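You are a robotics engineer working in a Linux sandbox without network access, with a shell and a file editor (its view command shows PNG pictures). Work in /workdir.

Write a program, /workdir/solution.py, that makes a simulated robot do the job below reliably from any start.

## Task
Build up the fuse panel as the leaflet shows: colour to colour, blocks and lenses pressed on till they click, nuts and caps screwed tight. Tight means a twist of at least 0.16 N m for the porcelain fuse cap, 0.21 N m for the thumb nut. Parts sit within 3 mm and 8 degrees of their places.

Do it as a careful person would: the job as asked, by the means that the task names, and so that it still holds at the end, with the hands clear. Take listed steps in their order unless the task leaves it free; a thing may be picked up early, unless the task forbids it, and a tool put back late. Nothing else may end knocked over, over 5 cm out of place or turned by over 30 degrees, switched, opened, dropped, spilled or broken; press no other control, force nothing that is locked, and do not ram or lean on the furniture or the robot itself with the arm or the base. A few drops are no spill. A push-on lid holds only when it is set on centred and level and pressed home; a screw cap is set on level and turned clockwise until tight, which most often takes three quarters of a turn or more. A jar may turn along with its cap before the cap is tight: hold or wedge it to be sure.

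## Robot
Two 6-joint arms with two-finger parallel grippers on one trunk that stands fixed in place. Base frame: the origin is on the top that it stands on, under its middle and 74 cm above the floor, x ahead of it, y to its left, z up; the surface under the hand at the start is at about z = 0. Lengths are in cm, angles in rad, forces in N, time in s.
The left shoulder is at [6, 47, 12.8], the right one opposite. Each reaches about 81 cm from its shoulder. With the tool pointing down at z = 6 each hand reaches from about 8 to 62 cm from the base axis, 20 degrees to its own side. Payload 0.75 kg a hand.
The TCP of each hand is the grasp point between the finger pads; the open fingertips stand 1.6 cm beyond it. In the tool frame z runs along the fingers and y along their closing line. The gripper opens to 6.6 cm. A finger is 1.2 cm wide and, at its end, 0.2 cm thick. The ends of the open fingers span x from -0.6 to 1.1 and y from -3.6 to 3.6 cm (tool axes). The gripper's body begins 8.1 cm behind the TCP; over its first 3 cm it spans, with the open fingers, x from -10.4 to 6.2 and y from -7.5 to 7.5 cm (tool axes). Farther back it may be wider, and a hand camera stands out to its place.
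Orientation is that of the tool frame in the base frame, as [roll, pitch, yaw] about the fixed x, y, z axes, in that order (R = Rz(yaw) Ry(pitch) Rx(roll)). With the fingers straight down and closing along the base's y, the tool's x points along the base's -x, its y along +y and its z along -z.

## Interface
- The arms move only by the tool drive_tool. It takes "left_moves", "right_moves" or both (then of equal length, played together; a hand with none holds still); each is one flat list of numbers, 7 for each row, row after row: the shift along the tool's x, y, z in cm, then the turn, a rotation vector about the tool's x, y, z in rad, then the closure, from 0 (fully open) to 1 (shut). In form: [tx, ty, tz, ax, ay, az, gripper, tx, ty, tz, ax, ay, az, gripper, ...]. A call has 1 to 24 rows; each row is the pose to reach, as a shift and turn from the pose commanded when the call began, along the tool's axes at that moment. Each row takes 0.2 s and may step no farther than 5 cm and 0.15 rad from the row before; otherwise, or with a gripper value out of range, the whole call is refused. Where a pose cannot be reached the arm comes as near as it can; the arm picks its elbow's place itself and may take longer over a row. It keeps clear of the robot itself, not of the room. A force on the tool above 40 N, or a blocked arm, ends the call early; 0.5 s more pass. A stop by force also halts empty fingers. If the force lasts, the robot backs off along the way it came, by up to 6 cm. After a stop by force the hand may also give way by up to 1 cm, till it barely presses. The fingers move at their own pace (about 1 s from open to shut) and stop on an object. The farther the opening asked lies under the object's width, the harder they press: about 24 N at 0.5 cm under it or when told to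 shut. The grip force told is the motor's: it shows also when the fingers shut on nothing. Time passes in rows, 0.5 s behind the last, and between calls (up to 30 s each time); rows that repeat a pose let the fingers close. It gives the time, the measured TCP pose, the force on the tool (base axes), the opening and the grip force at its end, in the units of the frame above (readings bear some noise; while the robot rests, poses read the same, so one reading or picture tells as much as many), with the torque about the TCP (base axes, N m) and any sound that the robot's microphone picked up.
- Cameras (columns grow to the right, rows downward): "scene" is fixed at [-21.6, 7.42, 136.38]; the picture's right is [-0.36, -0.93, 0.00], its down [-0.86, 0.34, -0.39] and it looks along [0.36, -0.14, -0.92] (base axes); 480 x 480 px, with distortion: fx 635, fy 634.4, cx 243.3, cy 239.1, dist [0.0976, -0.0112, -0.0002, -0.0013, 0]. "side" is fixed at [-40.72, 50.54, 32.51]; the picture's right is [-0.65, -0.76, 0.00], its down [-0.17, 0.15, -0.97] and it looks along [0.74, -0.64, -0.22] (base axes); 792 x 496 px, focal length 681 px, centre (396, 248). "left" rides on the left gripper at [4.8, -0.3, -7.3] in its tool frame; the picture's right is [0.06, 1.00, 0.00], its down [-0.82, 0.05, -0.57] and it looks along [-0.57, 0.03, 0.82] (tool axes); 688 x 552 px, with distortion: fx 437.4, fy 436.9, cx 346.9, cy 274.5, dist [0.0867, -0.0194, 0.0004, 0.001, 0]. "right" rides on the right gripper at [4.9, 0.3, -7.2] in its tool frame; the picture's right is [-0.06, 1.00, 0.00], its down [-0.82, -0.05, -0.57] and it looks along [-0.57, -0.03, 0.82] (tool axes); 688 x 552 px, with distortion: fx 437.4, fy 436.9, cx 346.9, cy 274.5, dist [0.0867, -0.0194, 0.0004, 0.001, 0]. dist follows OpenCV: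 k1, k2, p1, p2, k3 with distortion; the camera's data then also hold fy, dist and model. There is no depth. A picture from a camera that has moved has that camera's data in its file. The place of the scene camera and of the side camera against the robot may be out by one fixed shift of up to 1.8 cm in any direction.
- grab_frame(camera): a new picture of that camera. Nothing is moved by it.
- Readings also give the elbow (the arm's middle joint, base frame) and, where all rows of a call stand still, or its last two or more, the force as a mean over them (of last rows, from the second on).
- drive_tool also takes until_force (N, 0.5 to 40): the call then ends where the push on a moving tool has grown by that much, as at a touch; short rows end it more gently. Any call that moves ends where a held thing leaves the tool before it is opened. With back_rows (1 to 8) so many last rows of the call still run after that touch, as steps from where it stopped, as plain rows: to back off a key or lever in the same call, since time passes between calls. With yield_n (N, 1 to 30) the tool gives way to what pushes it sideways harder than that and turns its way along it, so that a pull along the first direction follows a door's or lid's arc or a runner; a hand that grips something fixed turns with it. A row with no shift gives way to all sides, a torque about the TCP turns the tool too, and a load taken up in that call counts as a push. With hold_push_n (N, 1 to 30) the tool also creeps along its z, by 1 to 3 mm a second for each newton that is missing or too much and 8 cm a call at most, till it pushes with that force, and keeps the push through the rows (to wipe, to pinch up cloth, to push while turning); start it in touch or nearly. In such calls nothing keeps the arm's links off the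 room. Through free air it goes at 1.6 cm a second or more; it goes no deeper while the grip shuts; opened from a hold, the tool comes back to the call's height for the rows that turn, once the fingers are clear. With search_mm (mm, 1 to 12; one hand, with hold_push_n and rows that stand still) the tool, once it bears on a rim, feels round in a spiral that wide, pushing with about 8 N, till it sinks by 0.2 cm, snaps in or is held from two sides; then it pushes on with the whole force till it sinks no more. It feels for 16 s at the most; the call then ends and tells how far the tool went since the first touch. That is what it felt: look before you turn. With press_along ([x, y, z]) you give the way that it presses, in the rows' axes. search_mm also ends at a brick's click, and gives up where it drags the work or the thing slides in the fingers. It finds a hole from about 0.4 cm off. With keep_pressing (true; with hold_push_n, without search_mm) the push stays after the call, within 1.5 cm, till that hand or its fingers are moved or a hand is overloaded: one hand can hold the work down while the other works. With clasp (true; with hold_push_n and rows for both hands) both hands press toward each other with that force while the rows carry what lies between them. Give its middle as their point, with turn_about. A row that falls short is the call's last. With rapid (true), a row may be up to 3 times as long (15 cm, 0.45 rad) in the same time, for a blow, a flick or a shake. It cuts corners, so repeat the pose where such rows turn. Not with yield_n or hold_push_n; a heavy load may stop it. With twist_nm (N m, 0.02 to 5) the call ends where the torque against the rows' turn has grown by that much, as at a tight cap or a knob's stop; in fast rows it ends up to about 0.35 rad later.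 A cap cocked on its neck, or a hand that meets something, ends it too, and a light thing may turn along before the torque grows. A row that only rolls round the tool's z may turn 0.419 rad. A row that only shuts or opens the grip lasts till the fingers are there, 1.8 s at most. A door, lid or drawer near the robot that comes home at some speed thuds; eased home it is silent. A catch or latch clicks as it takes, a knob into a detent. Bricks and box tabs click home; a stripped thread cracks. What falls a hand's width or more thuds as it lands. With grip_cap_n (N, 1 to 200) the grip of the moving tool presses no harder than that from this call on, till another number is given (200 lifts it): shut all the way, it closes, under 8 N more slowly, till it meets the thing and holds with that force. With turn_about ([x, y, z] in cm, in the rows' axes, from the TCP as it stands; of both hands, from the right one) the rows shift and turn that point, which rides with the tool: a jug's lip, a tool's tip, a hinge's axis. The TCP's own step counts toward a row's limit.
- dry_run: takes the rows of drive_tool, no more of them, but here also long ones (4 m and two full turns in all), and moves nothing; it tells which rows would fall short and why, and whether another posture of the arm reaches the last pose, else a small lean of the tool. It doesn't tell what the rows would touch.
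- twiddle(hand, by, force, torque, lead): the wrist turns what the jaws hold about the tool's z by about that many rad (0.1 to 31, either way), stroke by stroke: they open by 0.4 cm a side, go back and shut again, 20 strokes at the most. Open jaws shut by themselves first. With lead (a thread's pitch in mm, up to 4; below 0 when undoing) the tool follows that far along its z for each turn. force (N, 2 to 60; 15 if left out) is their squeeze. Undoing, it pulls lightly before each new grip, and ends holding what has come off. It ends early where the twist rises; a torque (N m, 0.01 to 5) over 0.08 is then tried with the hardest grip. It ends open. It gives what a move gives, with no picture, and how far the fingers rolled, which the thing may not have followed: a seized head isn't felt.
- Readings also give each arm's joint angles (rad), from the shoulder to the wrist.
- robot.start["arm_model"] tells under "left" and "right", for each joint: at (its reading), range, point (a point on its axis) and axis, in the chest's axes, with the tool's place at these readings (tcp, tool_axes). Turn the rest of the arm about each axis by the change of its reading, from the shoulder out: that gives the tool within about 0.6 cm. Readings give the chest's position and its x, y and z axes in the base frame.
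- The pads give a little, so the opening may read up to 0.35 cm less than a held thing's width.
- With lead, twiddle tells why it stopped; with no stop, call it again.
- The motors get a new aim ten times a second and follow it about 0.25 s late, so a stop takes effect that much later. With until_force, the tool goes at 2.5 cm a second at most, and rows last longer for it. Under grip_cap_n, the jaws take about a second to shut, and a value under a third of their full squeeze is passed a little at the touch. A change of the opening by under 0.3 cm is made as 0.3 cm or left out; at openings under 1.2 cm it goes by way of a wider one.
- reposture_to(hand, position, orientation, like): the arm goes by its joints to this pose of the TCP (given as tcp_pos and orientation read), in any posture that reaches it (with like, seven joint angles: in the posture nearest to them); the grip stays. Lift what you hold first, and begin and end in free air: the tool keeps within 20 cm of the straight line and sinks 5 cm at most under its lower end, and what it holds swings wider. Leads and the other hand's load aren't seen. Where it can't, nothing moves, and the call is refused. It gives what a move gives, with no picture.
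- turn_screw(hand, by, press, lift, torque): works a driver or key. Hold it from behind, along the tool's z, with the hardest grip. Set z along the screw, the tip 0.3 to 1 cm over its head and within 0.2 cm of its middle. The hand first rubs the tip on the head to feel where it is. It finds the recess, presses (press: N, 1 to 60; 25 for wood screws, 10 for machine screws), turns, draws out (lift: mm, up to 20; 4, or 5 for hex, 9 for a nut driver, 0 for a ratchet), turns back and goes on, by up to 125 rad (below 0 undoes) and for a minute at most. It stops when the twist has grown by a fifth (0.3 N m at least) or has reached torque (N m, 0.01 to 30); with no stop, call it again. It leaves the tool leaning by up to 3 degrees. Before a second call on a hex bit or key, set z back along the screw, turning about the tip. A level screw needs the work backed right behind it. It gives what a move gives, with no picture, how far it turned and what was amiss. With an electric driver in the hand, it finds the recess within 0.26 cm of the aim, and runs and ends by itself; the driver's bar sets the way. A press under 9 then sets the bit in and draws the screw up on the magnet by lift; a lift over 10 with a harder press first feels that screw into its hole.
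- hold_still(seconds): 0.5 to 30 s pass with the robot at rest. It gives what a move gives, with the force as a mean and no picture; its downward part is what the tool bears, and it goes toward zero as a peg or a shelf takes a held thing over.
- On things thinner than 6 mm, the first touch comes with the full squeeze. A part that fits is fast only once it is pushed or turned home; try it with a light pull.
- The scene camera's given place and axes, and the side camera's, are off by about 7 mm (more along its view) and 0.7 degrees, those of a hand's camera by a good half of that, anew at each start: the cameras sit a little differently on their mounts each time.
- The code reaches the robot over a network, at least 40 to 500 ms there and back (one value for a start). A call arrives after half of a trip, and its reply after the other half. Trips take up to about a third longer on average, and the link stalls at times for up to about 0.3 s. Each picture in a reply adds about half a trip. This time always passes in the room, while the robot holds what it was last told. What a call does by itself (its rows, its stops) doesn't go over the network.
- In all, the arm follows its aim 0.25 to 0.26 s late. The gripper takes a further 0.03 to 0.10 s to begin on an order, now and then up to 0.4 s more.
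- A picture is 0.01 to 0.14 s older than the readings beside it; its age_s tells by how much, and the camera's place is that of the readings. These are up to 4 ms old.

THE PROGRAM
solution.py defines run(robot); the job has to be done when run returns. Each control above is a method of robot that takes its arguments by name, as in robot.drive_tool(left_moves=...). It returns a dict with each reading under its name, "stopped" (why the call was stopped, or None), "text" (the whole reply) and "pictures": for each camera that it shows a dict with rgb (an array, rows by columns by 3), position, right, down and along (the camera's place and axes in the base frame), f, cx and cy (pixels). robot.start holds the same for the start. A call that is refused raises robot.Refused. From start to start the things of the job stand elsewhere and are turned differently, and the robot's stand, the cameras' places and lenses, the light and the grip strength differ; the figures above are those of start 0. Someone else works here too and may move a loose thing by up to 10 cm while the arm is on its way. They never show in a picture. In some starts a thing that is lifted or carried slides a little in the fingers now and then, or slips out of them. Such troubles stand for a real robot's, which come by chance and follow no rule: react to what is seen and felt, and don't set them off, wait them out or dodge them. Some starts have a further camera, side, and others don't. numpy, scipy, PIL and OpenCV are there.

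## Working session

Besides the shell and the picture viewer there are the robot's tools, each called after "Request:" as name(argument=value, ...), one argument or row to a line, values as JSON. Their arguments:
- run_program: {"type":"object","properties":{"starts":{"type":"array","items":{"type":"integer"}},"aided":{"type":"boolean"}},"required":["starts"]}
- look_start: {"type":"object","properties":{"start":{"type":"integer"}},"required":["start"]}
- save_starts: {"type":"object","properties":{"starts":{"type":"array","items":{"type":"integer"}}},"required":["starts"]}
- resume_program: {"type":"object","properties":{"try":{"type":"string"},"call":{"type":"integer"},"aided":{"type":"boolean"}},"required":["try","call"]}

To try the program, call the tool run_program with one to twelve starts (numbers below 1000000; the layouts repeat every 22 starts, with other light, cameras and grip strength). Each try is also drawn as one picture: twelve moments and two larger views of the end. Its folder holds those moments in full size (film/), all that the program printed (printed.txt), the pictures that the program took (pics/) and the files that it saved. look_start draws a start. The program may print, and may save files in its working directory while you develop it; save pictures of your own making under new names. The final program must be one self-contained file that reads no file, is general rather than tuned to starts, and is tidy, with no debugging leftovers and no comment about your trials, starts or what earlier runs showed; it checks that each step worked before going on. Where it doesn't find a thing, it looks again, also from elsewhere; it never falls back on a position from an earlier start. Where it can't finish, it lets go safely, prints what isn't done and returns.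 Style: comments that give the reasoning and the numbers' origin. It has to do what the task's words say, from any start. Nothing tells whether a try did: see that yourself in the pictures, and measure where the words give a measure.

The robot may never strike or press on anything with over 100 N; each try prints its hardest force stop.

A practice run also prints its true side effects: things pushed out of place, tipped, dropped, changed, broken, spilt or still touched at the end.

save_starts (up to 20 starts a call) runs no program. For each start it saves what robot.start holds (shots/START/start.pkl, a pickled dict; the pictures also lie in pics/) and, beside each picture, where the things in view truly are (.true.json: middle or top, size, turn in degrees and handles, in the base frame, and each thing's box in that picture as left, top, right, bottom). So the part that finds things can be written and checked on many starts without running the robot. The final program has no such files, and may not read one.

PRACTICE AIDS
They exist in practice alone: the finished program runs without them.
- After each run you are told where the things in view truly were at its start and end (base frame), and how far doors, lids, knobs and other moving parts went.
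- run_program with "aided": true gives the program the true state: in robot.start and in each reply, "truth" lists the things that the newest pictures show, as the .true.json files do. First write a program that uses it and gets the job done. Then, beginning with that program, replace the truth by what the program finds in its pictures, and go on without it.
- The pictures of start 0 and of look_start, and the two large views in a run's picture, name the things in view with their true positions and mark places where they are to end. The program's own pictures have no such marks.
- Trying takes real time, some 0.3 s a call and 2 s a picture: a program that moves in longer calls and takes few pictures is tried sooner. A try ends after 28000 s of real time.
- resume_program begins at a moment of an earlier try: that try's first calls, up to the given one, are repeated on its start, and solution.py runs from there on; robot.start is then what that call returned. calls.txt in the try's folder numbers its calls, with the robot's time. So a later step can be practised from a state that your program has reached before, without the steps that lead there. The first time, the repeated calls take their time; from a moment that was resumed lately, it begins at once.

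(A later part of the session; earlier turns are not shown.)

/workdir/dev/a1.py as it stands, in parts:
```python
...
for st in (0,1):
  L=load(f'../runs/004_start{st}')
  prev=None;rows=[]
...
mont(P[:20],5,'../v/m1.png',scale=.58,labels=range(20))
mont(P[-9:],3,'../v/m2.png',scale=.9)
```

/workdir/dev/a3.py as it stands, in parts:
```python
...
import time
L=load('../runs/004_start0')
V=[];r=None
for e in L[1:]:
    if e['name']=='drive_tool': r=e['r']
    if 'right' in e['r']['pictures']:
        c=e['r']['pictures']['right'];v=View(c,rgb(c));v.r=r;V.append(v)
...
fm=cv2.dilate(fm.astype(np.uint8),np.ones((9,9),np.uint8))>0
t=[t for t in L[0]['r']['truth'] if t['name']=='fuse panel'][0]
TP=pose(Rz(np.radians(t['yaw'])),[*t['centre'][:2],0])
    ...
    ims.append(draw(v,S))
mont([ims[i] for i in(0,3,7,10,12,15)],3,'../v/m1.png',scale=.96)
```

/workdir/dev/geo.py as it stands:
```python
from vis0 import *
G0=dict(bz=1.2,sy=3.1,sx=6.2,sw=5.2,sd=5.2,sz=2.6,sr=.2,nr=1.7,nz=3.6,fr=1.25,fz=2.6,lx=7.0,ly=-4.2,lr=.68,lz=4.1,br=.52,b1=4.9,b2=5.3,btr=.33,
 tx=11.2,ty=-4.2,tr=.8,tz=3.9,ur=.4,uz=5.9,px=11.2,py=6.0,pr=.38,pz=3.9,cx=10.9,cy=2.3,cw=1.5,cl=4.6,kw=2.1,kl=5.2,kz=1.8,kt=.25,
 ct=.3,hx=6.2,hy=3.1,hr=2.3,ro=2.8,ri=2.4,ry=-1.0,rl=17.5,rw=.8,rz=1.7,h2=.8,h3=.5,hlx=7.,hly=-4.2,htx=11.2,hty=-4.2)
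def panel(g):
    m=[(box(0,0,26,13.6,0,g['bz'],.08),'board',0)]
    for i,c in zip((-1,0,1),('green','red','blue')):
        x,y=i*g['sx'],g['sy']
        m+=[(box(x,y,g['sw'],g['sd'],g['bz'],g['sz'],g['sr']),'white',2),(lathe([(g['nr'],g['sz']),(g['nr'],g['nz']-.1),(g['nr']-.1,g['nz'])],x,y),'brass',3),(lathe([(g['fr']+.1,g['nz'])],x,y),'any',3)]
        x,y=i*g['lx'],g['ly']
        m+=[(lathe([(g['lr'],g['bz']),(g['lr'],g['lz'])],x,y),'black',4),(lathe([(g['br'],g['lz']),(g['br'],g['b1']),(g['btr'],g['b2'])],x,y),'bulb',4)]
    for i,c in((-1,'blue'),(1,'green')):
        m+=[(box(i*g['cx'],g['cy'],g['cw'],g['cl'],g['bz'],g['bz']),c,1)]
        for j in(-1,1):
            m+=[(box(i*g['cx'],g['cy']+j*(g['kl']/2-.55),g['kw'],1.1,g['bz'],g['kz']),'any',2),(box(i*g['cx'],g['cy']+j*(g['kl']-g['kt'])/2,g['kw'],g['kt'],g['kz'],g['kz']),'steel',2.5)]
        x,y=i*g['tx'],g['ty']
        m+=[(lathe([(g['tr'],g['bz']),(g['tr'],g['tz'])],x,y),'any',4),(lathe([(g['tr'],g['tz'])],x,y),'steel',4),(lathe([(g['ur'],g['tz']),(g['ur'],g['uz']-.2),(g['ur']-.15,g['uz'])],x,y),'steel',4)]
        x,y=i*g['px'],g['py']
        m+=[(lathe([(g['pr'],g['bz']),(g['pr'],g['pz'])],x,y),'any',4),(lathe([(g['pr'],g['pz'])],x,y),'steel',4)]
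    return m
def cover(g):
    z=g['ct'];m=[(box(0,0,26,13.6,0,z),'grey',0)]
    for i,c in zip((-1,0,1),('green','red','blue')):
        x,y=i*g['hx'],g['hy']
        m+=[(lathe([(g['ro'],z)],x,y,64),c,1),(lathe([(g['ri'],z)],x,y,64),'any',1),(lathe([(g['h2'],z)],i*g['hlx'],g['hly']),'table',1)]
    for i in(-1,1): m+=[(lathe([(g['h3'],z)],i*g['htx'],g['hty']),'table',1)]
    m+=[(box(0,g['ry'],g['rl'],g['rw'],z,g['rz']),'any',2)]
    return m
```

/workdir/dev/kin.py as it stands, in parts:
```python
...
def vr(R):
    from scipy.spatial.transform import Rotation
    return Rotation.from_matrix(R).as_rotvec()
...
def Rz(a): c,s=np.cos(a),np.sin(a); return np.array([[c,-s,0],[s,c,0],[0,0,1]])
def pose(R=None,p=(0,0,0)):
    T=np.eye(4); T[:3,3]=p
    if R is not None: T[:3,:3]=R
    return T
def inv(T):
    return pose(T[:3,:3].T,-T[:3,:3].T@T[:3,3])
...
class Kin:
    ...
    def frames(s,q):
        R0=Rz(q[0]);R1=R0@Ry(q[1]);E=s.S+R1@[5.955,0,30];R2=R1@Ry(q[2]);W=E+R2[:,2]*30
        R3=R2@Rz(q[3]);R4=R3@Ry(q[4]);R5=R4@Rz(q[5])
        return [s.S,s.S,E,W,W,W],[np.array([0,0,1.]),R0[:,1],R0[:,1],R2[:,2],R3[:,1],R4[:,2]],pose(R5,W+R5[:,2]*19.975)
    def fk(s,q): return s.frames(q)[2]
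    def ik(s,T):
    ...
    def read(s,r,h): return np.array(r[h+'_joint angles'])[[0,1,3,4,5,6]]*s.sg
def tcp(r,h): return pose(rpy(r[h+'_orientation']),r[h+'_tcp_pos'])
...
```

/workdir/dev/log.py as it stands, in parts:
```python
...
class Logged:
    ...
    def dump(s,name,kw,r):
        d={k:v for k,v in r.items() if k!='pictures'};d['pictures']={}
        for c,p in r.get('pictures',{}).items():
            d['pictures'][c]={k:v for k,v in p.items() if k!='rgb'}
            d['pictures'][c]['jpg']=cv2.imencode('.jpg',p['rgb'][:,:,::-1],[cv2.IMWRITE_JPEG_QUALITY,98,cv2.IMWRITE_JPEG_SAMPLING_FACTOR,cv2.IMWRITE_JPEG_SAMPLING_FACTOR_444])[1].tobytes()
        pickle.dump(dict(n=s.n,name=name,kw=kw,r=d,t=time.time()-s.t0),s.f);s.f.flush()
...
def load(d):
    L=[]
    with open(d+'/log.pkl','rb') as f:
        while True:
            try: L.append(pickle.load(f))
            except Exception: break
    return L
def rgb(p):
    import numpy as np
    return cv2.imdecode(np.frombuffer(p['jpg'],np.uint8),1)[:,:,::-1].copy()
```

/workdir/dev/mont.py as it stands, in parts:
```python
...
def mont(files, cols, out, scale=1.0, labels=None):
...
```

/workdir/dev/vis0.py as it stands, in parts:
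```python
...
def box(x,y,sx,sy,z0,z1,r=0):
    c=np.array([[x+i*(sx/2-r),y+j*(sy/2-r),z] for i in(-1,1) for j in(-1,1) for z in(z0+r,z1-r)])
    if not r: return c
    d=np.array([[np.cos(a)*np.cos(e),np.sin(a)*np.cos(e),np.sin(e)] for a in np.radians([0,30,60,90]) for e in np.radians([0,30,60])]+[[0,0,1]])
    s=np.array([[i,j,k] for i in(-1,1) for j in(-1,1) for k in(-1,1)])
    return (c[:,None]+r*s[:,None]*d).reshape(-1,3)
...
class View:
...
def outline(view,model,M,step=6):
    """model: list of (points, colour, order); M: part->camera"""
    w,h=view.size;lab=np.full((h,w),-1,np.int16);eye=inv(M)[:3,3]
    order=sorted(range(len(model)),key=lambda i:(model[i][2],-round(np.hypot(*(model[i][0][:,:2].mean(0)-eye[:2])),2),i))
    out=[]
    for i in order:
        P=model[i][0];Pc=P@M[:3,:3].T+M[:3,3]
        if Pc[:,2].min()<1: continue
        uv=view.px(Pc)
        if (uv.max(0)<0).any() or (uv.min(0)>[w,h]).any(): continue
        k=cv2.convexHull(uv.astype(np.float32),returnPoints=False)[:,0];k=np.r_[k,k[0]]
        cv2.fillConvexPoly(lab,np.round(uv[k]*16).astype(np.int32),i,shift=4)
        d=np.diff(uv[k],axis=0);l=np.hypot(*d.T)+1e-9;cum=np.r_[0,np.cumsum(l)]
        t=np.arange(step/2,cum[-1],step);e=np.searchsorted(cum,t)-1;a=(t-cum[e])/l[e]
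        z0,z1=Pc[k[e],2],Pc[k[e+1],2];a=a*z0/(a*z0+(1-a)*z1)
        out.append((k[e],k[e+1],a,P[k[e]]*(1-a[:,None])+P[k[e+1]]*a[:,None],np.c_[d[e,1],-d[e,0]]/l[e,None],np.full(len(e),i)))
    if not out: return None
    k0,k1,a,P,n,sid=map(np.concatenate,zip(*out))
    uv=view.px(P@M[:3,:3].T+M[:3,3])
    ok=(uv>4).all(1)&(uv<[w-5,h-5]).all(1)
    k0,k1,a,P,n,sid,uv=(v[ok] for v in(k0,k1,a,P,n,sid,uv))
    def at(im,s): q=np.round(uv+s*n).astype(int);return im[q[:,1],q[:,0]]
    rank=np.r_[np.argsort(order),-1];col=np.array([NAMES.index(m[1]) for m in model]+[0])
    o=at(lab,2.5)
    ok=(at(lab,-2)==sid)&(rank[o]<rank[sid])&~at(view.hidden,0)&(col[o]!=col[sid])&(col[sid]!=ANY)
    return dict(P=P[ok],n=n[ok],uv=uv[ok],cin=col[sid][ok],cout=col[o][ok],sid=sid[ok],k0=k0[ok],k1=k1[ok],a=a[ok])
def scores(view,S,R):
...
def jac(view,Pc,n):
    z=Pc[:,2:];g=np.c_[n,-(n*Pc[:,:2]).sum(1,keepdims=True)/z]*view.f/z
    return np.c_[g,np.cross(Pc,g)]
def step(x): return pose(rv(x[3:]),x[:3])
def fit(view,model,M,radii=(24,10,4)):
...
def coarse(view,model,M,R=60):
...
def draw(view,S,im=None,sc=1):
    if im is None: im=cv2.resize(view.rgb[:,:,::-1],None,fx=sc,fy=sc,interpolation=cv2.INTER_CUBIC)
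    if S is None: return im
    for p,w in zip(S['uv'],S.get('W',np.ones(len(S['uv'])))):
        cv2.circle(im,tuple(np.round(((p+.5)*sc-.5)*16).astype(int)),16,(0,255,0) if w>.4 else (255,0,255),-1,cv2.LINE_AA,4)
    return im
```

View /workdir/v/m1.png

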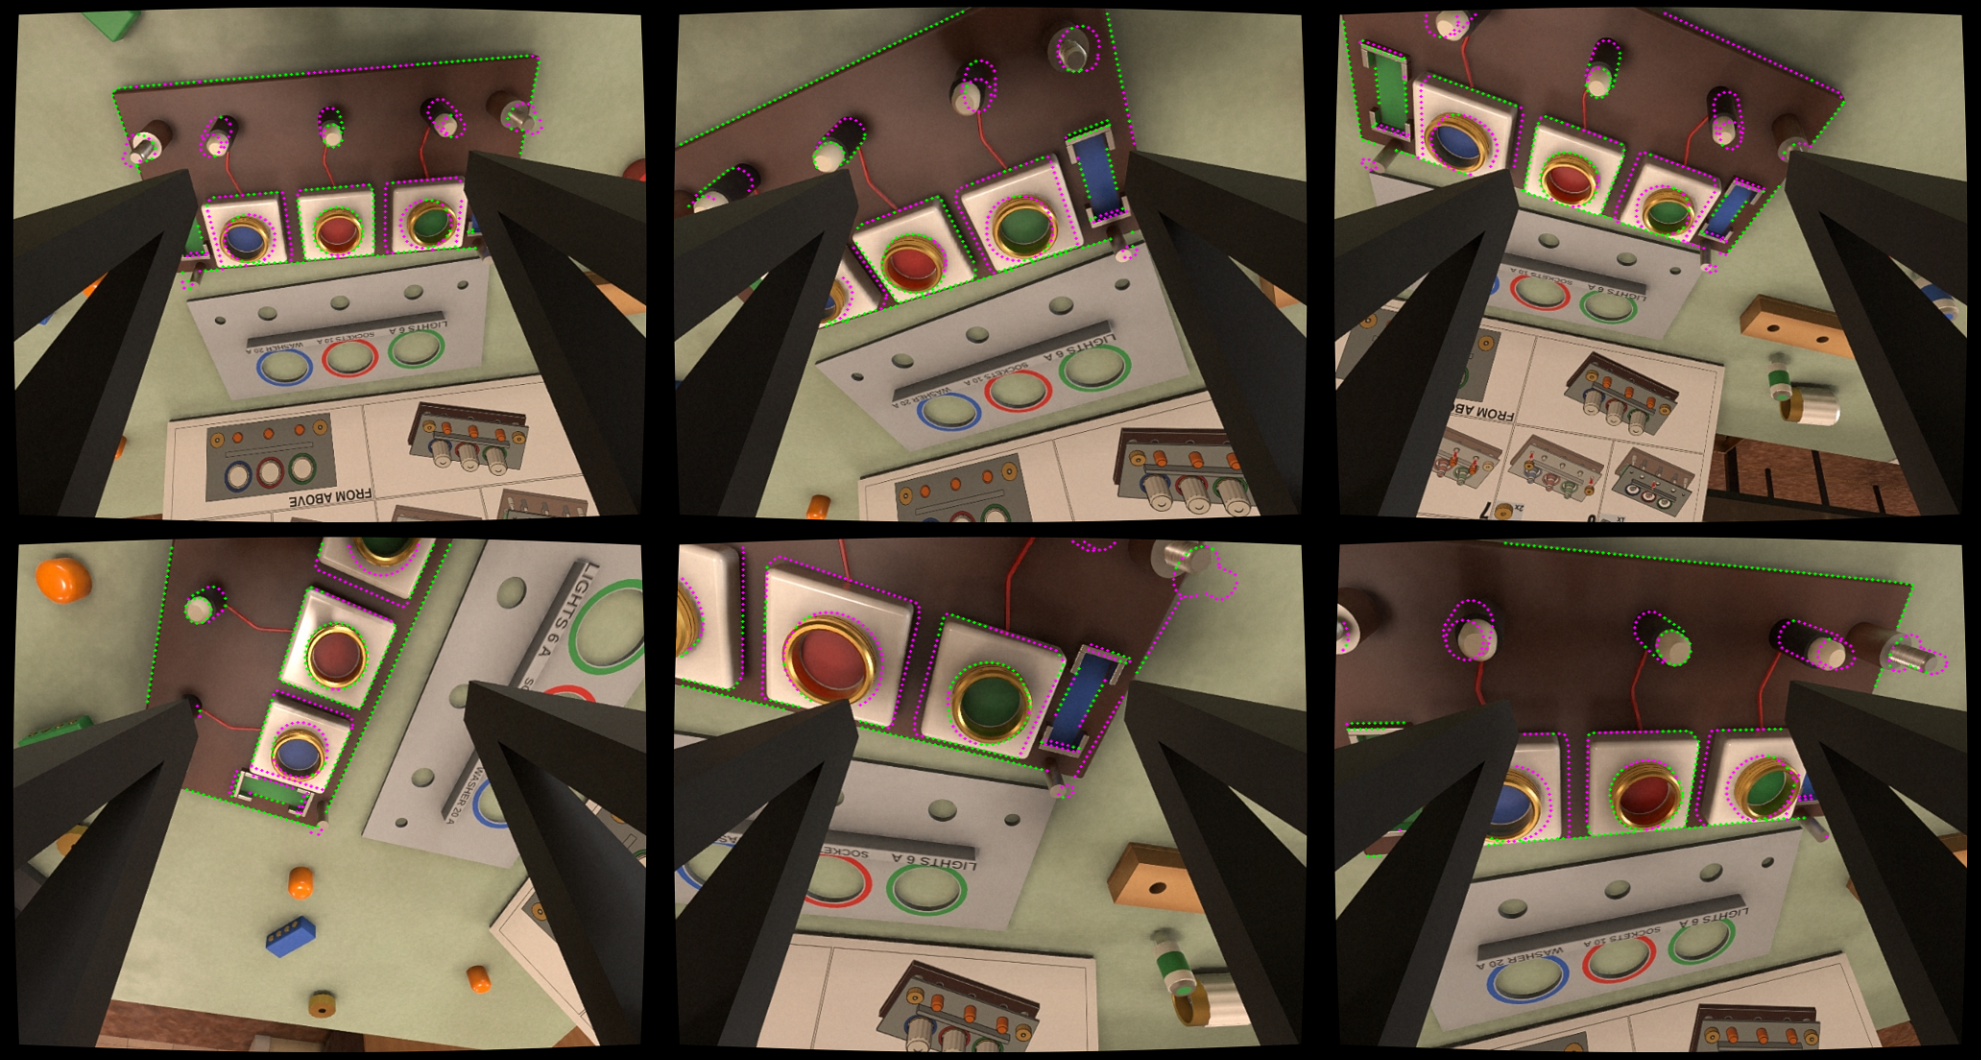

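```bash
cd /workdir/dev; cat > ba.py <<'E'
from geo import *; from log import *; from mont import *
import pickle
def views(d,hand='right',n=None):
    L=load(d);V=[];r=None
    for e in L[1:]:
        if e['name']=='drive_tool': r=e['r']
        if e['name']=='note': cmd=e['kw'].get('cmd')
        if hand in e['r']['pictures']:
            c=e['r']['pictures'][hand];v=View(c,rgb(c));v.r=r;v.cmd=cmd;del v.img;V.append(v)
    V=V[:n]
    fm=np.percentile([v.rgb.max(2) for v in V[:45]],85,axis=0)<70
    fm=cv2.dilate(fm.astype(np.uint8),np.ones((9,9),np.uint8))>0
    for v in V: v.hidden|=fm;v.img=cv2.GaussianBlur(v.rgb,(0,0),.7).astype(np.float32)
    return L,V
def truth(L,name):
    t=[t for t in L[0]['r']['truth'] if t['name']==name][0]
    return pose(Rz(np.radians(t['yaw'])),[*t['centre'][:2],0])
def bundle(V,Ms,build,g,keys,sched):
    for R,sig in sched:
        m=build(g);dm=[]
        for k in keys:
            m2=build({**g,k:g[k]+.01});dm.append(np.concatenate([(a[0]-b[0])/.01 for a,b in zip(m2,m)]))
        dm=np.array(dm);base=np.cumsum([0]+[len(a[0]) for a in m])
        A=np.eye(len(keys))*30;b=np.zeros(len(keys));keep=[];tot=[]
        for i,v in enumerate(V):
            M=Ms[i];S=outline(v,m,M,5)
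            if S is None or len(S['P'])<50: keep.append(None);continue
            sc,off=scores(v,S,R);w=sc*np.exp(-off**2/(2*sig*sig));w/=w.sum(1,keepdims=True)+.08
            W=w.sum(1);r=(w*off).sum(1)/(W+1e-9);Pc=S['P']@M[:3,:3].T+M[:3,3];J=jac(v,Pc,S['n'])
            D=dm[:,base[S['sid']]+S['k0']]*(1-S['a'][:,None])+dm[:,base[S['sid']]+S['k1']]*S['a'][:,None]
            Jg=np.einsum('kni,ni->nk',D,J[:,:3]@M[:3,:3])
            H=J.T@(J*W[:,None])+np.diag([1,1,1,400,400,400]);B=J.T@(Jg*W[:,None]);c=J.T@(W*r);Hi=np.linalg.inv(H)
            A+=Jg.T@(Jg*W[:,None])-B.T@Hi@B;b+=Jg.T@(W*r)-B.T@Hi@c;keep.append((Hi,B,c));tot.append((W.mean(),np.sqrt((W*r*r).sum()/W.sum())))
        x=np.linalg.solve(A,b)
        for k,d in zip(keys,x): g[k]+=d
        for i,kp in enumerate(keep):
            if kp: Ms[i]=step(kp[0]@(kp[2]-kp[1]@x))@Ms[i]
    print(np.mean(tot,0),{k:round(float(g[k]),2) for k in keys})
    return g
if __name__=='__main__':
    L,V=views('../runs/004_start0',n=46);g=dict(G0);g.update(sx=6.5,tx=10.8,lx=6.8)
    TP=truth(L,'fuse panel');m=panel(g)
    Ms=[fit(v,m,coarse(v,m,inv(v.T)@TP))[0] for v in V]
    keys=list(G0)[:list(G0).index('ct')];keys=[k for k in keys if k not in('fr','fz')]
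    for it in range(3):
        g=bundle(V,Ms,panel,g,keys,[(14,6)]*3+[(8,3)]*4+[(4,1.5)]*4 if it<2 else [(4,1.)]*6)
        m=panel(g);F=[fit(v,m,M) for v,M in zip(V,Ms)];Ms=[f[0] for f in F]
    mont([draw(V[i],F[i][1]) for i in(0,3,7,10,12,15)],3,'../v/m1.png',scale=.96)
    TC=truth(L,'cover plate');m=cover(g);g.update(hx=g['sx'],hy=g['sy'],hlx=g['lx'],hly=g['ly'],htx=g['tx'],hty=g['ty'])
    idx=[i for i,v in enumerate(V) if (lambda S:S is not None and len(S['P'])>180)(outline(v,cover(g),Ms[i]@inv(TP)@TC))]
    V2=[V[i] for i in idx];m=cover(g);M2=[fit(V[i],m,Ms[i]@inv(TP)@TC)[0] for i in idx];print(len(idx))
    for it in range(3):
        g=bundle(V2,M2,cover,g,['ct','hx','hy','ro','ri','h2','h3','hlx','hly','htx','hty'],[(14,6)]*3+[(8,3)]*4+[(4,1.5)]*4)
        m=cover(g);F=[fit(v,m,M) for v,M in zip(V2,M2)];M2=[f[0] for f in F]
    mont([draw(V2[i],F[i][1]) for i in range(6)],3,'../v/m2.png',scale=.96)
    pickle.dump(g,open('g.pkl','wb'))
E
time python3 ba.py
```

```text
[0.79104275 0.9450454 ] {'bz': 1.62, 'sy': 3.15, 'sx': 6.64, 'sw': 5.28, 'sd': 5.21, 'sz': 3.23, 'sr': 0.72, 'nr': 1.75, 'nz': 3.74, 'lx': 6.62, 'ly': -4.21, 'lr': 0.74, 'lz': 4.32, 'br': 0.55, 'b1': 5.08, 'b2': 5.53, 'btr': 0.36, 'tx': 10.97, 'ty': -4.22, 'tr': 0.81, 'tz': 3.95, 'ur': 0.36, 'uz': 6.05, 'px': 10.96, 'py': 6.43, 'pr': 0.41, 'pz': 3.85, 'cx': 10.9, 'cy': 2.67, 'cw': 1.41, 'cl': 4.6, 'kw': 2.22, 'kl': 5.37, 'kz': 1.98, 'kt': 0.28}
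[0.7909887  0.95275545] {'bz': 1.65, 'sy': 3.16, 'sx': 6.64, 'sw': 5.29, 'sd': 5.22, 'sz': 3.25, 'sr': 0.73, 'nr': 1.75, 'nz': 3.76, 'lx': 6.63, 'ly': -4.21, 'lr': 0.74, 'lz': 4.34, 'br': 0.55, 'b1': 5.1, 'b2': 5.55, 'btr': 0.36, 'tx': 10.97, 'ty': -4.22, 'tr': 0.81, 'tz': 3.97, 'ur': 0.36, 'uz': 6.07, 'px': 10.97, 'py': 6.43, 'pr': 0.41, 'pz': 3.87, 'cx': 10.9, 'cy': 2.67, 'cw': 1.4, 'cl': 4.6, 'kw': 2.22, 'kl': 5.37, 'kz': 2.0, 'kt': 0.28}
[0.79778963 0.4628816 ] {'bz': 1.18, 'sy': 3.03, 'sx': 6.54, 'sw': 5.18, 'sd': 5.15, 'sz': 2.81, 'sr': 0.28, 'nr': 1.68, 'nz': 3.73, 'lx': 6.54, 'ly': -4.22, 'lr': 0.72, 'lz': 4.13, 'br': 0.54, 'b1': 4.91, 'b2': 5.24, 'btr': 0.4, 'tx': 10.85, 'ty': -4.23, 'tr': 0.81, 'tz': 3.7, 'ur': 0.38, 'uz': 5.75, 'px': 10.85, 'py': 6.29, 'pr': 0.4, 'pz': 3.67, 'cx': 10.86, 'cy': 2.62, 'cw': 1.43, 'cl': 4.6, 'kw': 2.21, 'kl': 5.33, 'kz': 1.75, 'kt': 0.28}
15
[0.8874884  0.14989294] {'ct': 0.03, 'hx': 6.52, 'hy': 3.04, 'ro': 2.79, 'ri': 2.4, 'h2': 0.83, 'h3': 0.47, 'hlx': 6.5, 'hly': -4.22, 'htx': 10.8, 'hty': -4.2}
[0.88754445 0.14827064] {'ct': 0.03, 'hx': 6.52, 'hy': 3.04, 'ro': 2.79, 'ri': 2.4, 'h2': 0.83, 'h3': 0.47, 'hlx': 6.5, 'hly': -4.22, 'htx': 10.8, 'hty': -4.2}
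[0.8875496  0.14868551] {'ct': 0.03, 'hx': 6.52, 'hy': 3.04, 'ro': 2.79, 'ri': 2.4, 'h2': 0.83, 'h3': 0.47, 'hlx': 6.5, 'hly': -4.22, 'htx': 10.8, 'hty': -4.2}
real	0m29.810s
user	0m34.187s
sys	0m0.421s
```

View /workdir/v/m1.png

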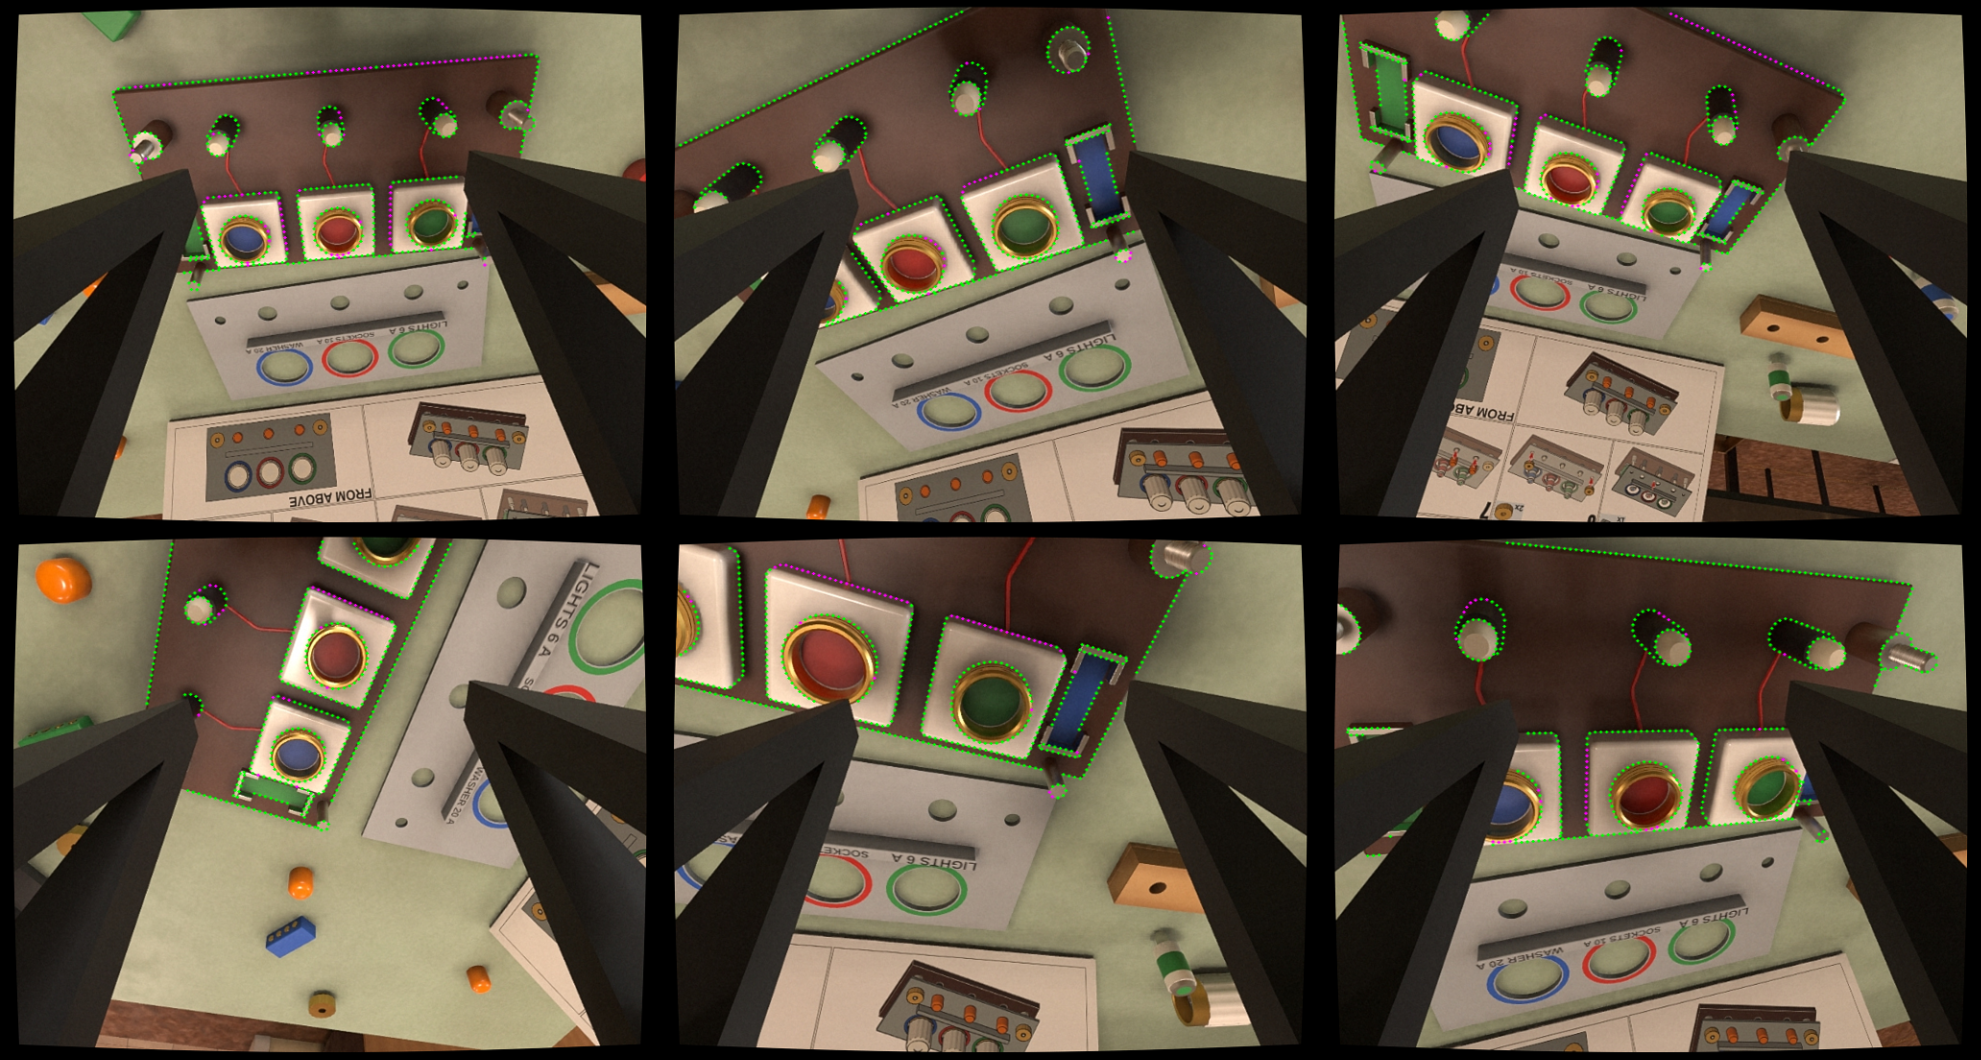

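```bash
cd /workdir/dev; python3 - <<'E'
import re
s=open('vis0.py').read()
s=s.replace("    return dict(P=P[ok],n=n[ok]","    foot=np.array([m[3] if len(m)>3 else -99 for m in model]);ok&=P[:,2]>foot[sid]\n    return dict(P=P[ok],n=n[ok]")
open('vis0.py','w').write(s)
s=open('geo.py').read()
s=s.replace("g['sr']),'white',2)","g['sr']),'white',2,2.3)").replace("0,g['bz'],.08),'board',0)","0,g['bz'],.08),'board',0,g['bf'])").replace("box(0,0,26,13.6,0,g['bz']","box(0,0,g['BX'],g['BY'],0,g['bz']").replace("G0=dict(","G0=dict(bf=.8,BX=26,BY=13.6,").replace("box(0,0,26,13.6,0,z),'grey'","box(0,0,26,13.6,z,z),'grey'")
open('geo.py','w').write(s)
E
cat > ba2.py <<'E'
from ba import *
g=pickle.load(open('g.pkl','rb'));g.update(bf=.8,BX=26,BY=13.6,sx=6.5,lx=6.5,ly=-4.2,ty=-4.2,tx=10.8,px=10.8,cx=10.8,sy=3.0,sr=.2,bz=1.2,ct=.3,hx=6.5,hy=3.03,hlx=6.5,hly=-4.2)
out={}
for st in range(4):
    L,V=views(f'../runs/004_start{st}',n=64)
    TP=truth(L,'fuse panel');m=panel(g)
    Ms=[fit(v,m,coarse(v,m,inv(v.T)@TP))[0] for v in V]
    keys=[k for k in list(G0)[:list(G0).index('ct')] if k not in('fr','fz','bf','sx','lx','tx','sr','bz')]
    g2=bundle(V[:46],Ms,panel,dict(g),keys,[(4,1.)]*6)
    if st==0: g=g2
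    m=panel(g);F=[fit(v,m,M,(6,4)) for v,M in zip(V,Ms)]
    TC=truth(L,'cover plate');m=cover(g)
    C=[fit(v,m,f[0]@inv(TP)@TC) for v,f in zip(V,F)]
    out[st]=dict(TP=TP,TC=TC,obs=[dict(T=v.T,r=v.r,cmd=v.cmd,M=f[0],H=f[1] and f[1]['H'],q=f[1] and f[1]['W'].mean(),n=f[1] and len(f[1]['W']),MC=c[0],HC=c[1] and c[1]['H'],qc=c[1] and c[1]['W'].mean(),nc=c[1] and len(c[1]['W'])) for v,f,c in zip(V,F,C)])
    print(np.round([o['q'] or 0 for o in out[st]['obs']],2))
    del V
pickle.dump(out,open('obs.pkl','wb'));pickle.dump(g,open('g2.pkl','wb'))
E
time python3 ba2.py
```

```text
[0.8534012  0.30525374] {'BX': 25.91, 'BY': 13.56, 'sy': 3.01, 'sw': 5.15, 'sd': 5.14, 'sz': 2.81, 'nr': 1.65, 'nz': 3.82, 'ly': -4.2, 'lr': 0.71, 'lz': 4.17, 'br': 0.54, 'b1': 4.96, 'b2': 5.28, 'btr': 0.39, 'ty': -4.2, 'tr': 0.8, 'tz': 3.73, 'ur': 0.39, 'uz': 5.77, 'px': 10.81, 'py': 6.26, 'pr': 0.4, 'pz': 3.72, 'cx': 10.82, 'cy': 2.61, 'cw': 1.42, 'cl': 4.6, 'kw': 2.2, 'kl': 5.3, 'kz': 1.79, 'kt': 0.28}
[0.8  0.83 0.85 0.81 0.82 0.84 0.83 0.84 0.85 0.83 0.84 0.85 0.83 0.85
 0.83 0.8  0.84 0.84 0.79 0.85 0.84 0.82 0.83 0.82 0.84 0.86 0.84 0.82
 0.84 0.84 0.83 0.86 0.85 0.83 0.79 0.82 0.83 0.84 0.82 0.83 0.85 0.87
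 0.84 0.8  0.84 0.8  0.8  0.81 0.81 0.81 0.8  0.81 0.79 0.78 0.79 0.78
 0.78 0.79 0.79 0.79 0.8  0.81 0.8  0.8 ]
[0.81941456 0.37806615] {'BX': 25.9, 'BY': 13.51, 'sy': 2.98, 'sw': 5.16, 'sd': 5.17, 'sz': 2.8, 'nr': 1.66, 'nz': 3.78, 'ly': -4.22, 'lr': 0.7, 'lz': 4.15, 'br': 0.54, 'b1': 4.97, 'b2': 5.31, 'btr': 0.36, 'ty': -4.22, 'tr': 0.81, 'tz': 3.71, 'ur': 0.41, 'uz': 5.73, 'px': 10.8, 'py': 6.24, 'pr': 0.4, 'pz': 3.7, 'cx': 10.81, 'cy': 2.58, 'cw': 1.44, 'cl': 4.6, 'kw': 2.19, 'kl': 5.32, 'kz': 1.78, 'kt': 0.3}
[0.77 0.8  0.79 0.77 0.8  0.82 0.74 0.81 0.83 0.8  0.84 0.82 0.79 0.79
 0.8  0.8  0.81 0.83 0.78 0.8  0.82 0.76 0.8  0.75 0.78 0.82 0.79 0.78
 0.76 0.83 0.8  0.76 0.79 0.74 0.78 0.81 0.81 0.82 0.8  0.73 0.77 0.8
 0.37 0.79 0.79 0.75 0.76 0.77 0.77 0.77 0.76 0.76 0.75 0.75 0.75 0.74
 0.75 0.75 0.75 0.75 0.76 0.74 0.76 0.76]
[0.8330373 0.3094056] {'BX': 25.91, 'BY': 13.54, 'sy': 3.0, 'sw': 5.16, 'sd': 5.15, 'sz': 2.81, 'nr': 1.65, 'nz': 3.82, 'ly': -4.2, 'lr': 0.71, 'lz': 4.16, 'br': 0.54, 'b1': 4.96, 'b2': 5.3, 'btr': 0.38, 'ty': -4.2, 'tr': 0.81, 'tz': 3.72, 'ur': 0.4, 'uz': 5.74, 'px': 10.8, 'py': 6.25, 'pr': 0.4, 'pz': 3.73, 'cx': 10.82, 'cy': 2.6, 'cw': 1.43, 'cl': 4.6, 'kw': 2.21, 'kl': 5.3, 'kz': 1.79, 'kt': 0.27}
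[0.81 0.82 0.83 0.79 0.8  0.79 0.8  0.8  0.82 0.82 0.83 0.81 0.8  0.81
 0.8  0.84 0.82 0.79 0.81 0.8  0.81 0.81 0.78 0.81 0.83 0.84 0.83 0.82
 0.81 0.79 0.82 0.8  0.82 0.8  0.82 0.8  0.79 0.77 0.78 0.82 0.83 0.79
 0.81 0.82 0.83 0.8  0.79 0.79 0.8  0.79 0.78 0.79 0.8  0.79 0.78 0.79
 0.8  0.79 0.79 0.8  0.8  0.8  0.8  0.79]
[0.81279737 0.34212947] {'BX': 25.91, 'BY': 13.54, 'sy': 3.0, 'sw': 5.15, 'sd': 5.14, 'sz': 2.82, 'nr': 1.65, 'nz': 3.81, 'ly': -4.2, 'lr': 0.71, 'lz': 4.16, 'br': 0.54, 'b1': 4.97, 'b2': 5.32, 'btr': 0.36, 'ty': -4.2, 'tr': 0.81, 'tz': 3.72, 'ur': 0.38, 'uz': 5.77, 'px': 10.8, 'py': 6.25, 'pr': 0.4, 'pz': 3.72, 'cx': 10.82, 'cy': 2.61, 'cw': 1.43, 'cl': 4.6, 'kw': 2.21, 'kl': 5.3, 'kz': 1.79, 'kt': 0.28}
[0.79 0.78 0.76 0.79 0.8  0.78 0.75 0.77 0.79 0.79 0.76 0.81 0.77 0.78
 0.8  0.81 0.78 0.81 0.79 0.74 0.81 0.76 0.82 0.81 0.76 0.78 0.77 0.79
 0.78 0.79 0.75 0.83 0.79 0.78 0.79 0.78 0.8  0.8  0.81 0.77 0.79 0.8
 0.78 0.81 0.76 0.73 0.73 0.74 0.74 0.74 0.75 0.74 0.74 0.74 0.75 0.74
 0.73 0.74 0.73 0.73 0.74 0.75 0.74 0.74]
real	0m58.853s
user	1m29.799s
sys	0m1.195s
```

```bash
cd /workdir/dev; cat > a4.py <<'E'
from vis0 import *; import pickle
from scipy.optimize import least_squares
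np.set_printoptions(precision=2,suppress=True,linewidth=190)
O=pickle.load(open('obs.pkl','rb'));K=Kin('right')
def grav(q):
    P,A,T=K.frames(q);ms=[((P[1]+P[2])/2,.8,1),((P[2]+P[3])/2,.75,2),(P[3]+T[:3,2]*9,.7,5)]
    return np.array([sum(np.cross(c-P[j],[0,0,-9.81*m])@A[j]/100 for c,m,l in ms if l>=j) for j in range(6)])
for st,D in O.items():
    ob=[o for o in D['obs'] if o['q'] and o['q']>.7 and o['n']>150]
    rel=[inv(o['M'])@o['MC'] for o in ob if o['qc'] and o['qc']>.8 and o['nc']>200]
    print('== start',st,len(ob),'cover z',np.median([r[2,3] for r in rel]),np.std([r[2,3] for r in rel]))
    for o in ob:
        o['Tr']=tcp(o['r'],'right');o['q']=K.ik(o['Tr']);o['X']=inv(o['Tr'])@o['T'];o['g']=grav(o['q']);o['lag']=K.ik(o['cmd'])-o['q']
    X=np.array([o['X'][:3,3] for o in ob]);print('cam in tool',X.mean(0),X.std(0))
    lag=np.array([o['lag'] for o in ob]);lm=np.median(lag[:45],0)
    def model(x,o,mode):
        q=o['q']+x[:6]+(x[18:24]*o['g'] if 'g' in mode else 0)+(x[24:30]*np.tanh((o['lag']-lm)/.004) if 'b' in mode else 0)
        Tt=K.fk(q)
        if 't' in mode: Tt=step(np.r_[0,0,0,0,0,0])@Tt;Tt[:3,3]+=x[30:33]
        return Tt@ob[0]['X']@step(x[6:12])
    def res(x,mode,raw=False):
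        TP=D['TP']@step(x[12:18]*[1,1,1,'t' in mode,'t' in mode,1]);R=[]
        for o in ob:
            Tc=model(x,o,mode);Tm=TP@inv(o['M']);Xi=inv(o['X']);a,b=Tc@Xi,Tm@Xi
            R.append(np.r_[10*(b-a)[:3,3],np.degrees(vr(b[:3,:3]@a[:3,:3].T))])
        R=np.array(R)
        if raw: return R
        return np.r_[(R/[.5,.5,.5,.15,.15,.15]).ravel(),x[:6]/.1,x[6:9]/.5,x[9:12]/.05,x[12:15]/[.05,.05,.3],x[15:18]/.01,x[18:30]/.05,x[30:]/2]
    R=res(np.zeros(33),'',True);print('raw mean',R.mean(0),'sd',R.std(0))
    for mode in('','g','gb','gbt'):
        x=least_squares(res,np.zeros(33),args=(mode,),loss='soft_l1').x;R=res(x,mode,True)
        print(mode,'sd',R.std(0),'\n  off deg',np.degrees(x[:6]),'cam',x[6:9],np.degrees(x[9:12]),'pan',x[12:15],np.degrees(x[15:18]),'\n  g',x[18:24]*1000,'b',x[24:30]*1000,x[30:])
    if st==0: print(np.c_[[o['q'] for o in ob],R][:30])
E
time python3 a4.py
```

```text
== start 0 64 cover z -0.14858553481295544 0.015400832995914153
cam in tool [ 4.97  0.34 -7.18] [0.06 0.06 0.03]
raw mean [-3.31  6.83  6.44  3.7   0.04 -5.33] sd [3.1  2.84 1.23 0.57 0.66 0.47]
 sd [0.34 0.28 0.33 0.09 0.12 0.13] 
  off deg [ 0.71 -0.23 -0.    1.84 -2.57  3.58] cam [ 0.05  0.8  -0.4 ] [-0.3   0.09  0.87] pan [-0.64  0.05  0.35] [0.   0.   1.48] 
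  g [0. 0. 0. 0. 0. 0.] b [0. 0. 0. 0. 0. 0.] [0. 0. 0.]
g sd [0.34 0.28 0.32 0.09 0.11 0.13] 
  off deg [ 0.7  -0.26  0.02  1.85 -2.58  3.56] cam [ 0.05  0.83 -0.45] [-0.3   0.09  0.87] pan [-0.63  0.05  0.41] [0.  0.  1.5] 
  g [  0.     0.1    0.01 -15.06  -3.59   0.  ] b [0. 0. 0. 0. 0. 0.] [0. 0. 0.]
gb sd [0.3  0.24 0.32 0.09 0.1  0.09] 
  off deg [ 0.68 -0.34  0.29  1.86 -2.55  3.55] cam [ 0.05  0.83 -0.43] [-0.3   0.1   0.87] pan [-0.61  0.05  0.41] [-0.    0.    1.48] 
  g [ 0.    0.16 -1.32 -9.99 -0.22  0.  ] b [0.5  0.39 0.55 1.56 1.01 1.89] [0. 0. 0.]
gbt sd [0.29 0.24 0.31 0.08 0.09 0.09] 
  off deg [-0.76  0.11  0.25  1.8  -2.53  3.55] cam [ 0.04  0.8  -0.39] [-0.28  0.09  0.87] pan [0. 0. 0.] [-0.2  -0.47  0.05] 
  g [ 0.    0.3  -1.09 -1.58  1.43 -0.  ] b [0.47 0.38 0.54 1.6  0.92 1.91] [-0.88  0.09 -0.02]
[[ 1.12 -0.01  1.66 -0.01  1.51  1.11 -0.05 -0.45 -0.65  0.01  0.01  0.05]
 [ 0.77  0.14  1.73  0.16  1.23 -0.93  0.47  0.33 -0.25 -0.02  0.07  0.04]
 [ 1.12  0.08  1.72 -0.01  1.37  1.97 -0.18  0.18  0.38  0.21 -0.13  0.11]
 [ 1.12  0.35  1.39 -0.03  1.48  1.43  0.83  0.35  0.07 -0.08 -0.15 -0.02]
 [ 1.08  0.23  1.57 -0.01  1.36 -1.23  0.03 -0.21  0.03  0.1   0.01 -0.02]
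 [ 1.29 -0.69  2.3  -0.15  0.96  1.25  0.36 -0.28 -0.59  0.11  0.2   0.12]
 [ 1.03  0.29  1.54 -0.02  1.32  1.48  0.16  0.66 -0.22 -0.09  0.04  0.08]
 [ 1.27  0.04  1.73 -0.25  1.35  0.87  0.33 -0.34  0.08 -0.2   0.06  0.19]
 [ 1.13  0.3   1.29 -0.02  1.56  2.87 -0.06  0.09 -0.35 -0.02 -0.1   0.11]
 [ 1.17 -0.26  1.94 -0.18  1.18  1.53 -0.06 -0.21  0.08  0.02 -0.14  0.2 ]
 [ 0.94  0.19  1.47 -0.01  1.49  2.06  0.58  0.4   0.19  0.05  0.15  0.09]
 [ 0.95  0.23  1.34  0.17  1.64  2.38 -0.42 -0.02 -0.1  -0.06  0.09 -0.06]
 [ 1.    0.31  1.52 -0.01  1.31  0.62 -0.37  0.46  0.37  0.   -0.11  0.08]
 [ 0.9   0.05  1.82 -0.12  1.24 -0.69  0.17  0.06 -0.07 -0.06  0.14  0.06]
 [ 0.93  0.04  1.85 -0.02  1.25 -0.71 -0.24  0.41 -0.22 -0.03  0.16  0.02]
 [ 0.9  -0.04  2.02  0.2   1.05  0.6   0.06  0.14  0.17 -0.11 -0.08  0.01]
 [ 0.94  0.27  1.35 -0.01  1.53  2.9   0.31 -0.03 -0.19 -0.05  0.12 -0.18]
 [ 0.76  0.17  1.63  0.08  1.5  -1.09 -0.25 -0.15 -0.28  0.01  0.02 -0.02]
 [ 1.08  0.16  1.71 -0.01  1.27  0.59 -0.21  0.49 -0.2   0.06 -0.01 -0.09]
 [ 0.91  0.08  1.72 -0.    1.35 -0.07 -0.24 -0.11  0.51 -0.06 -0.09  0.06]
 [ 0.99  0.03  1.8  -0.01  1.32  0.56  0.3   0.01  0.1   0.01  0.1   0.05]
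 [ 1.1   0.51  1.14 -0.02  1.84  1.49  0.23  0.09  0.18 -0.03  0.01 -0.05]
 [ 0.93  0.29  1.33 -0.01  1.54 -1.43  0.22  0.01 -0.03  0.01  0.16  0.15]
 [ 1.31 -0.3   2.09 -0.29  1.3   0.43 -0.31  0.27 -0.19  0.01  0.05 -0.12]
 [ 1.   -0.07  1.77 -0.02  1.44  0.98  0.45  0.23  0.13 -0.09  0.23 -0.02]
 [ 0.99 -0.23  1.92 -0.02  1.21 -1.33  0.04  0.15  0.33 -0.02 -0.06  0.13]
 [ 1.11  0.41  1.09 -0.01  1.65  2.66 -0.08 -0.41  0.14  0.1  -0.04 -0.05]
 [ 1.08 -0.    1.85  0.04  1.08  0.94 -0.01 -0.07 -0.09 -0.05  0.07  0.07]
 [ 0.96  0.19  1.58 -0.01  1.37  2.44  0.35 -0.06  0.01 -0.08  0.16 -0.05]
 [ 0.87  0.21  1.52  0.02  1.45  1.47  0.1  -0.    0.24 -0.    0.13  0.01]]
== start 1 63 cover z -0.07724297627708765 0.0
cam in tool [ 4.71  0.22 -7.28] [0.11 0.09 0.04]
raw mean [-4.96 -3.51  1.14  0.93  3.03 -3.15] sd [1.86 1.75 1.26 0.64 0.32 0.43]
 sd [0.32 0.48 0.42 0.19 0.14 0.16] 
  off deg [-1.68 -0.7   0.32  3.58  0.17  1.2 ] cam [ 0.16  0.02 -0.43] [-0.37 -0.14 -0.27] pan [ 0.   -0.31  0.52] [ 0.    0.   -0.47] 
  g [0. 0. 0. 0. 0. 0.] b [0. 0. 0. 0. 0. 0.] [0. 0. 0.]
g sd [0.38 0.44 0.41 0.15 0.11 0.16] 
  off deg [-1.68 -1.11  0.11  3.57  0.27  1.16] cam [ 0.16  0.12 -0.59] [-0.36 -0.14 -0.26] pan [ 0.   -0.21  0.75] [ 0.    0.   -0.43] 
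  g [ -0.     1.15   1.88 -21.6  -15.2    0.  ] b [0. 0. 0. 0. 0. 0.] [0. 0. 0.]
gb sd [0.36 0.43 0.37 0.14 0.1  0.11] 
  off deg [-1.69 -1.19 -0.02  3.57  0.29  1.16] cam [ 0.15  0.1  -0.54] [-0.37 -0.14 -0.26] pan [ 0.   -0.18  0.71] [ 0.    0.   -0.41] 
  g [ -0.     1.32   2.72 -14.52 -14.65  -0.  ] b [0.72 0.37 0.47 1.12 0.48 2.29] [0. 0. 0.]
gbt sd [0.32 0.44 0.36 0.15 0.08 0.11] 
  off deg [-1.18 -0.62 -0.03  3.51  0.27  1.23] cam [ 0.16  0.07 -0.48] [-0.32 -0.17 -0.27] pan [ 0.   -0.    0.01] [0.56 0.   0.04] 
  g [  0.     1.28   2.66  -6.28 -11.61   0.  ] b [0.58 0.35 0.48 1.21 0.46 2.23] [ 0.22 -0.16 -0.35]
== start 2 64 cover z -0.13119621928962744 0.043816718347027814
cam in tool [ 4.83  0.27 -7.29] [0.06 0.05 0.02]
raw mean [-0.92 -0.13 -3.42  0.28  0.67  0.88] sd [1.08 0.94 0.47 0.4  0.41 0.14]
 sd [0.31 0.26 0.27 0.1  0.1  0.05] 
  off deg [-0.45  0.19  0.09  0.72  0.19 -0.85] cam [ 0.01 -0.09 -0.1 ] [-0.23  0.57  0.1 ] pan [ 0.02 -0.02  0.26] [ 0.    0.   -0.45] 
  g [0. 0. 0. 0. 0. 0.] b [0. 0. 0. 0. 0. 0.] [0. 0. 0.]
g sd [0.31 0.26 0.27 0.09 0.08 0.05] 
  off deg [-0.44  0.15 -0.01  0.71  0.22 -0.85] cam [ 0.01 -0.02 -0.21] [-0.21  0.57  0.1 ] pan [ 0.01 -0.01  0.41] [ 0.    0.   -0.45] 
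  g [  0.     0.14   0.4  -16.88  -9.44   0.  ] b [0. 0. 0. 0. 0. 0.] [0. 0. 0.]
gb sd [0.3  0.25 0.26 0.08 0.08 0.05] 
  off deg [-0.44  0.16 -0.03  0.71  0.23 -0.84] cam [ 0.01 -0.02 -0.21] [-0.21  0.57  0.1 ] pan [ 0.01 -0.01  0.41] [-0.   -0.   -0.45] 
  g [ -0.     0.11   0.46 -18.22  -9.15   0.  ] b [ 0.15 -0.01 -0.1  -0.76 -0.21 -0.05] [0. 0. 0.]
gbt sd [0.22 0.19 0.2  0.08 0.07 0.04] 
  off deg [ 0.01  0.45 -0.01  0.94  0.2  -0.87] cam [ 0.02 -0.04 -0.17] [-0.17  0.6   0.08] pan [-0. -0.  0.] [-0.46 -0.22 -0.01] 
  g [-0.    0.32  1.12 -5.63 -6.2  -0.  ] b [ 0.24  0.12  0.02 -0.03  0.06  0.14] [ 0.4  -0.07 -0.12]
== start 3 64 cover z -0.15450939907159977 0.05313739797573753
cam in tool [ 4.78  0.35 -7.28] [0.06 0.06 0.03]
raw mean [-4.61 -3.32 -6.74  0.54  0.35  2.44] sd [5.01 3.29 1.34 0.48 0.45 0.18]
 sd [0.32 0.3  0.41 0.1  0.1  0.09] 
  off deg [-0.03  0.03  0.51  0.78 -0.82 -3.02] cam [-0.51 -0.54 -0.27] [-0.32 -0.18  0.27] pan [-0.01  0.    0.33] [ 0.    0.   -0.03] 
  g [0. 0. 0. 0. 0. 0.] b [0. 0. 0. 0. 0. 0.] [0. 0. 0.]
g sd [0.32 0.3  0.41 0.09 0.09 0.09] 
  off deg [-0.02  0.05  0.92  0.78 -0.76 -3.01] cam [-0.51 -0.48 -0.35] [-0.31 -0.19  0.27] pan [-0.01  0.    0.46] [ 0.   -0.   -0.03] 
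  g [ -0.    -0.16  -2.65 -12.66  -3.7    0.  ] b [0. 0. 0. 0. 0. 0.] [0. 0. 0.]
gb sd [0.31 0.28 0.41 0.09 0.09 0.07] 
  off deg [-0.02  0.09  0.85  0.78 -0.79 -3.02] cam [-0.51 -0.48 -0.35] [-0.31 -0.18  0.27] pan [-0.03  0.01  0.44] [-0.   -0.   -0.03] 
  g [  0.    -0.16  -2.3  -13.77  -4.77   0.  ] b [-0.16  0.04  0.27 -0.42 -0.06  1.11] [0. 0. 0.]
gbt sd [0.2  0.2  0.23 0.08 0.08 0.06] 
  off deg [ 0.06  0.42  0.51  1.15 -0.8  -3.05] cam [-0.5  -0.54 -0.25] [-0.25 -0.16  0.28] pan [ 0. -0. -0.] [-0.54 -0.39 -0.02] 
  g [ 0.    0.44 -0.13 -0.2  -3.2   0.  ] b [0.09 0.29 0.4  0.62 0.42 1.07] [0.3  0.02 0.  ]
real	1m40.267s
user	2m1.861s
sys	0m0.154s
```

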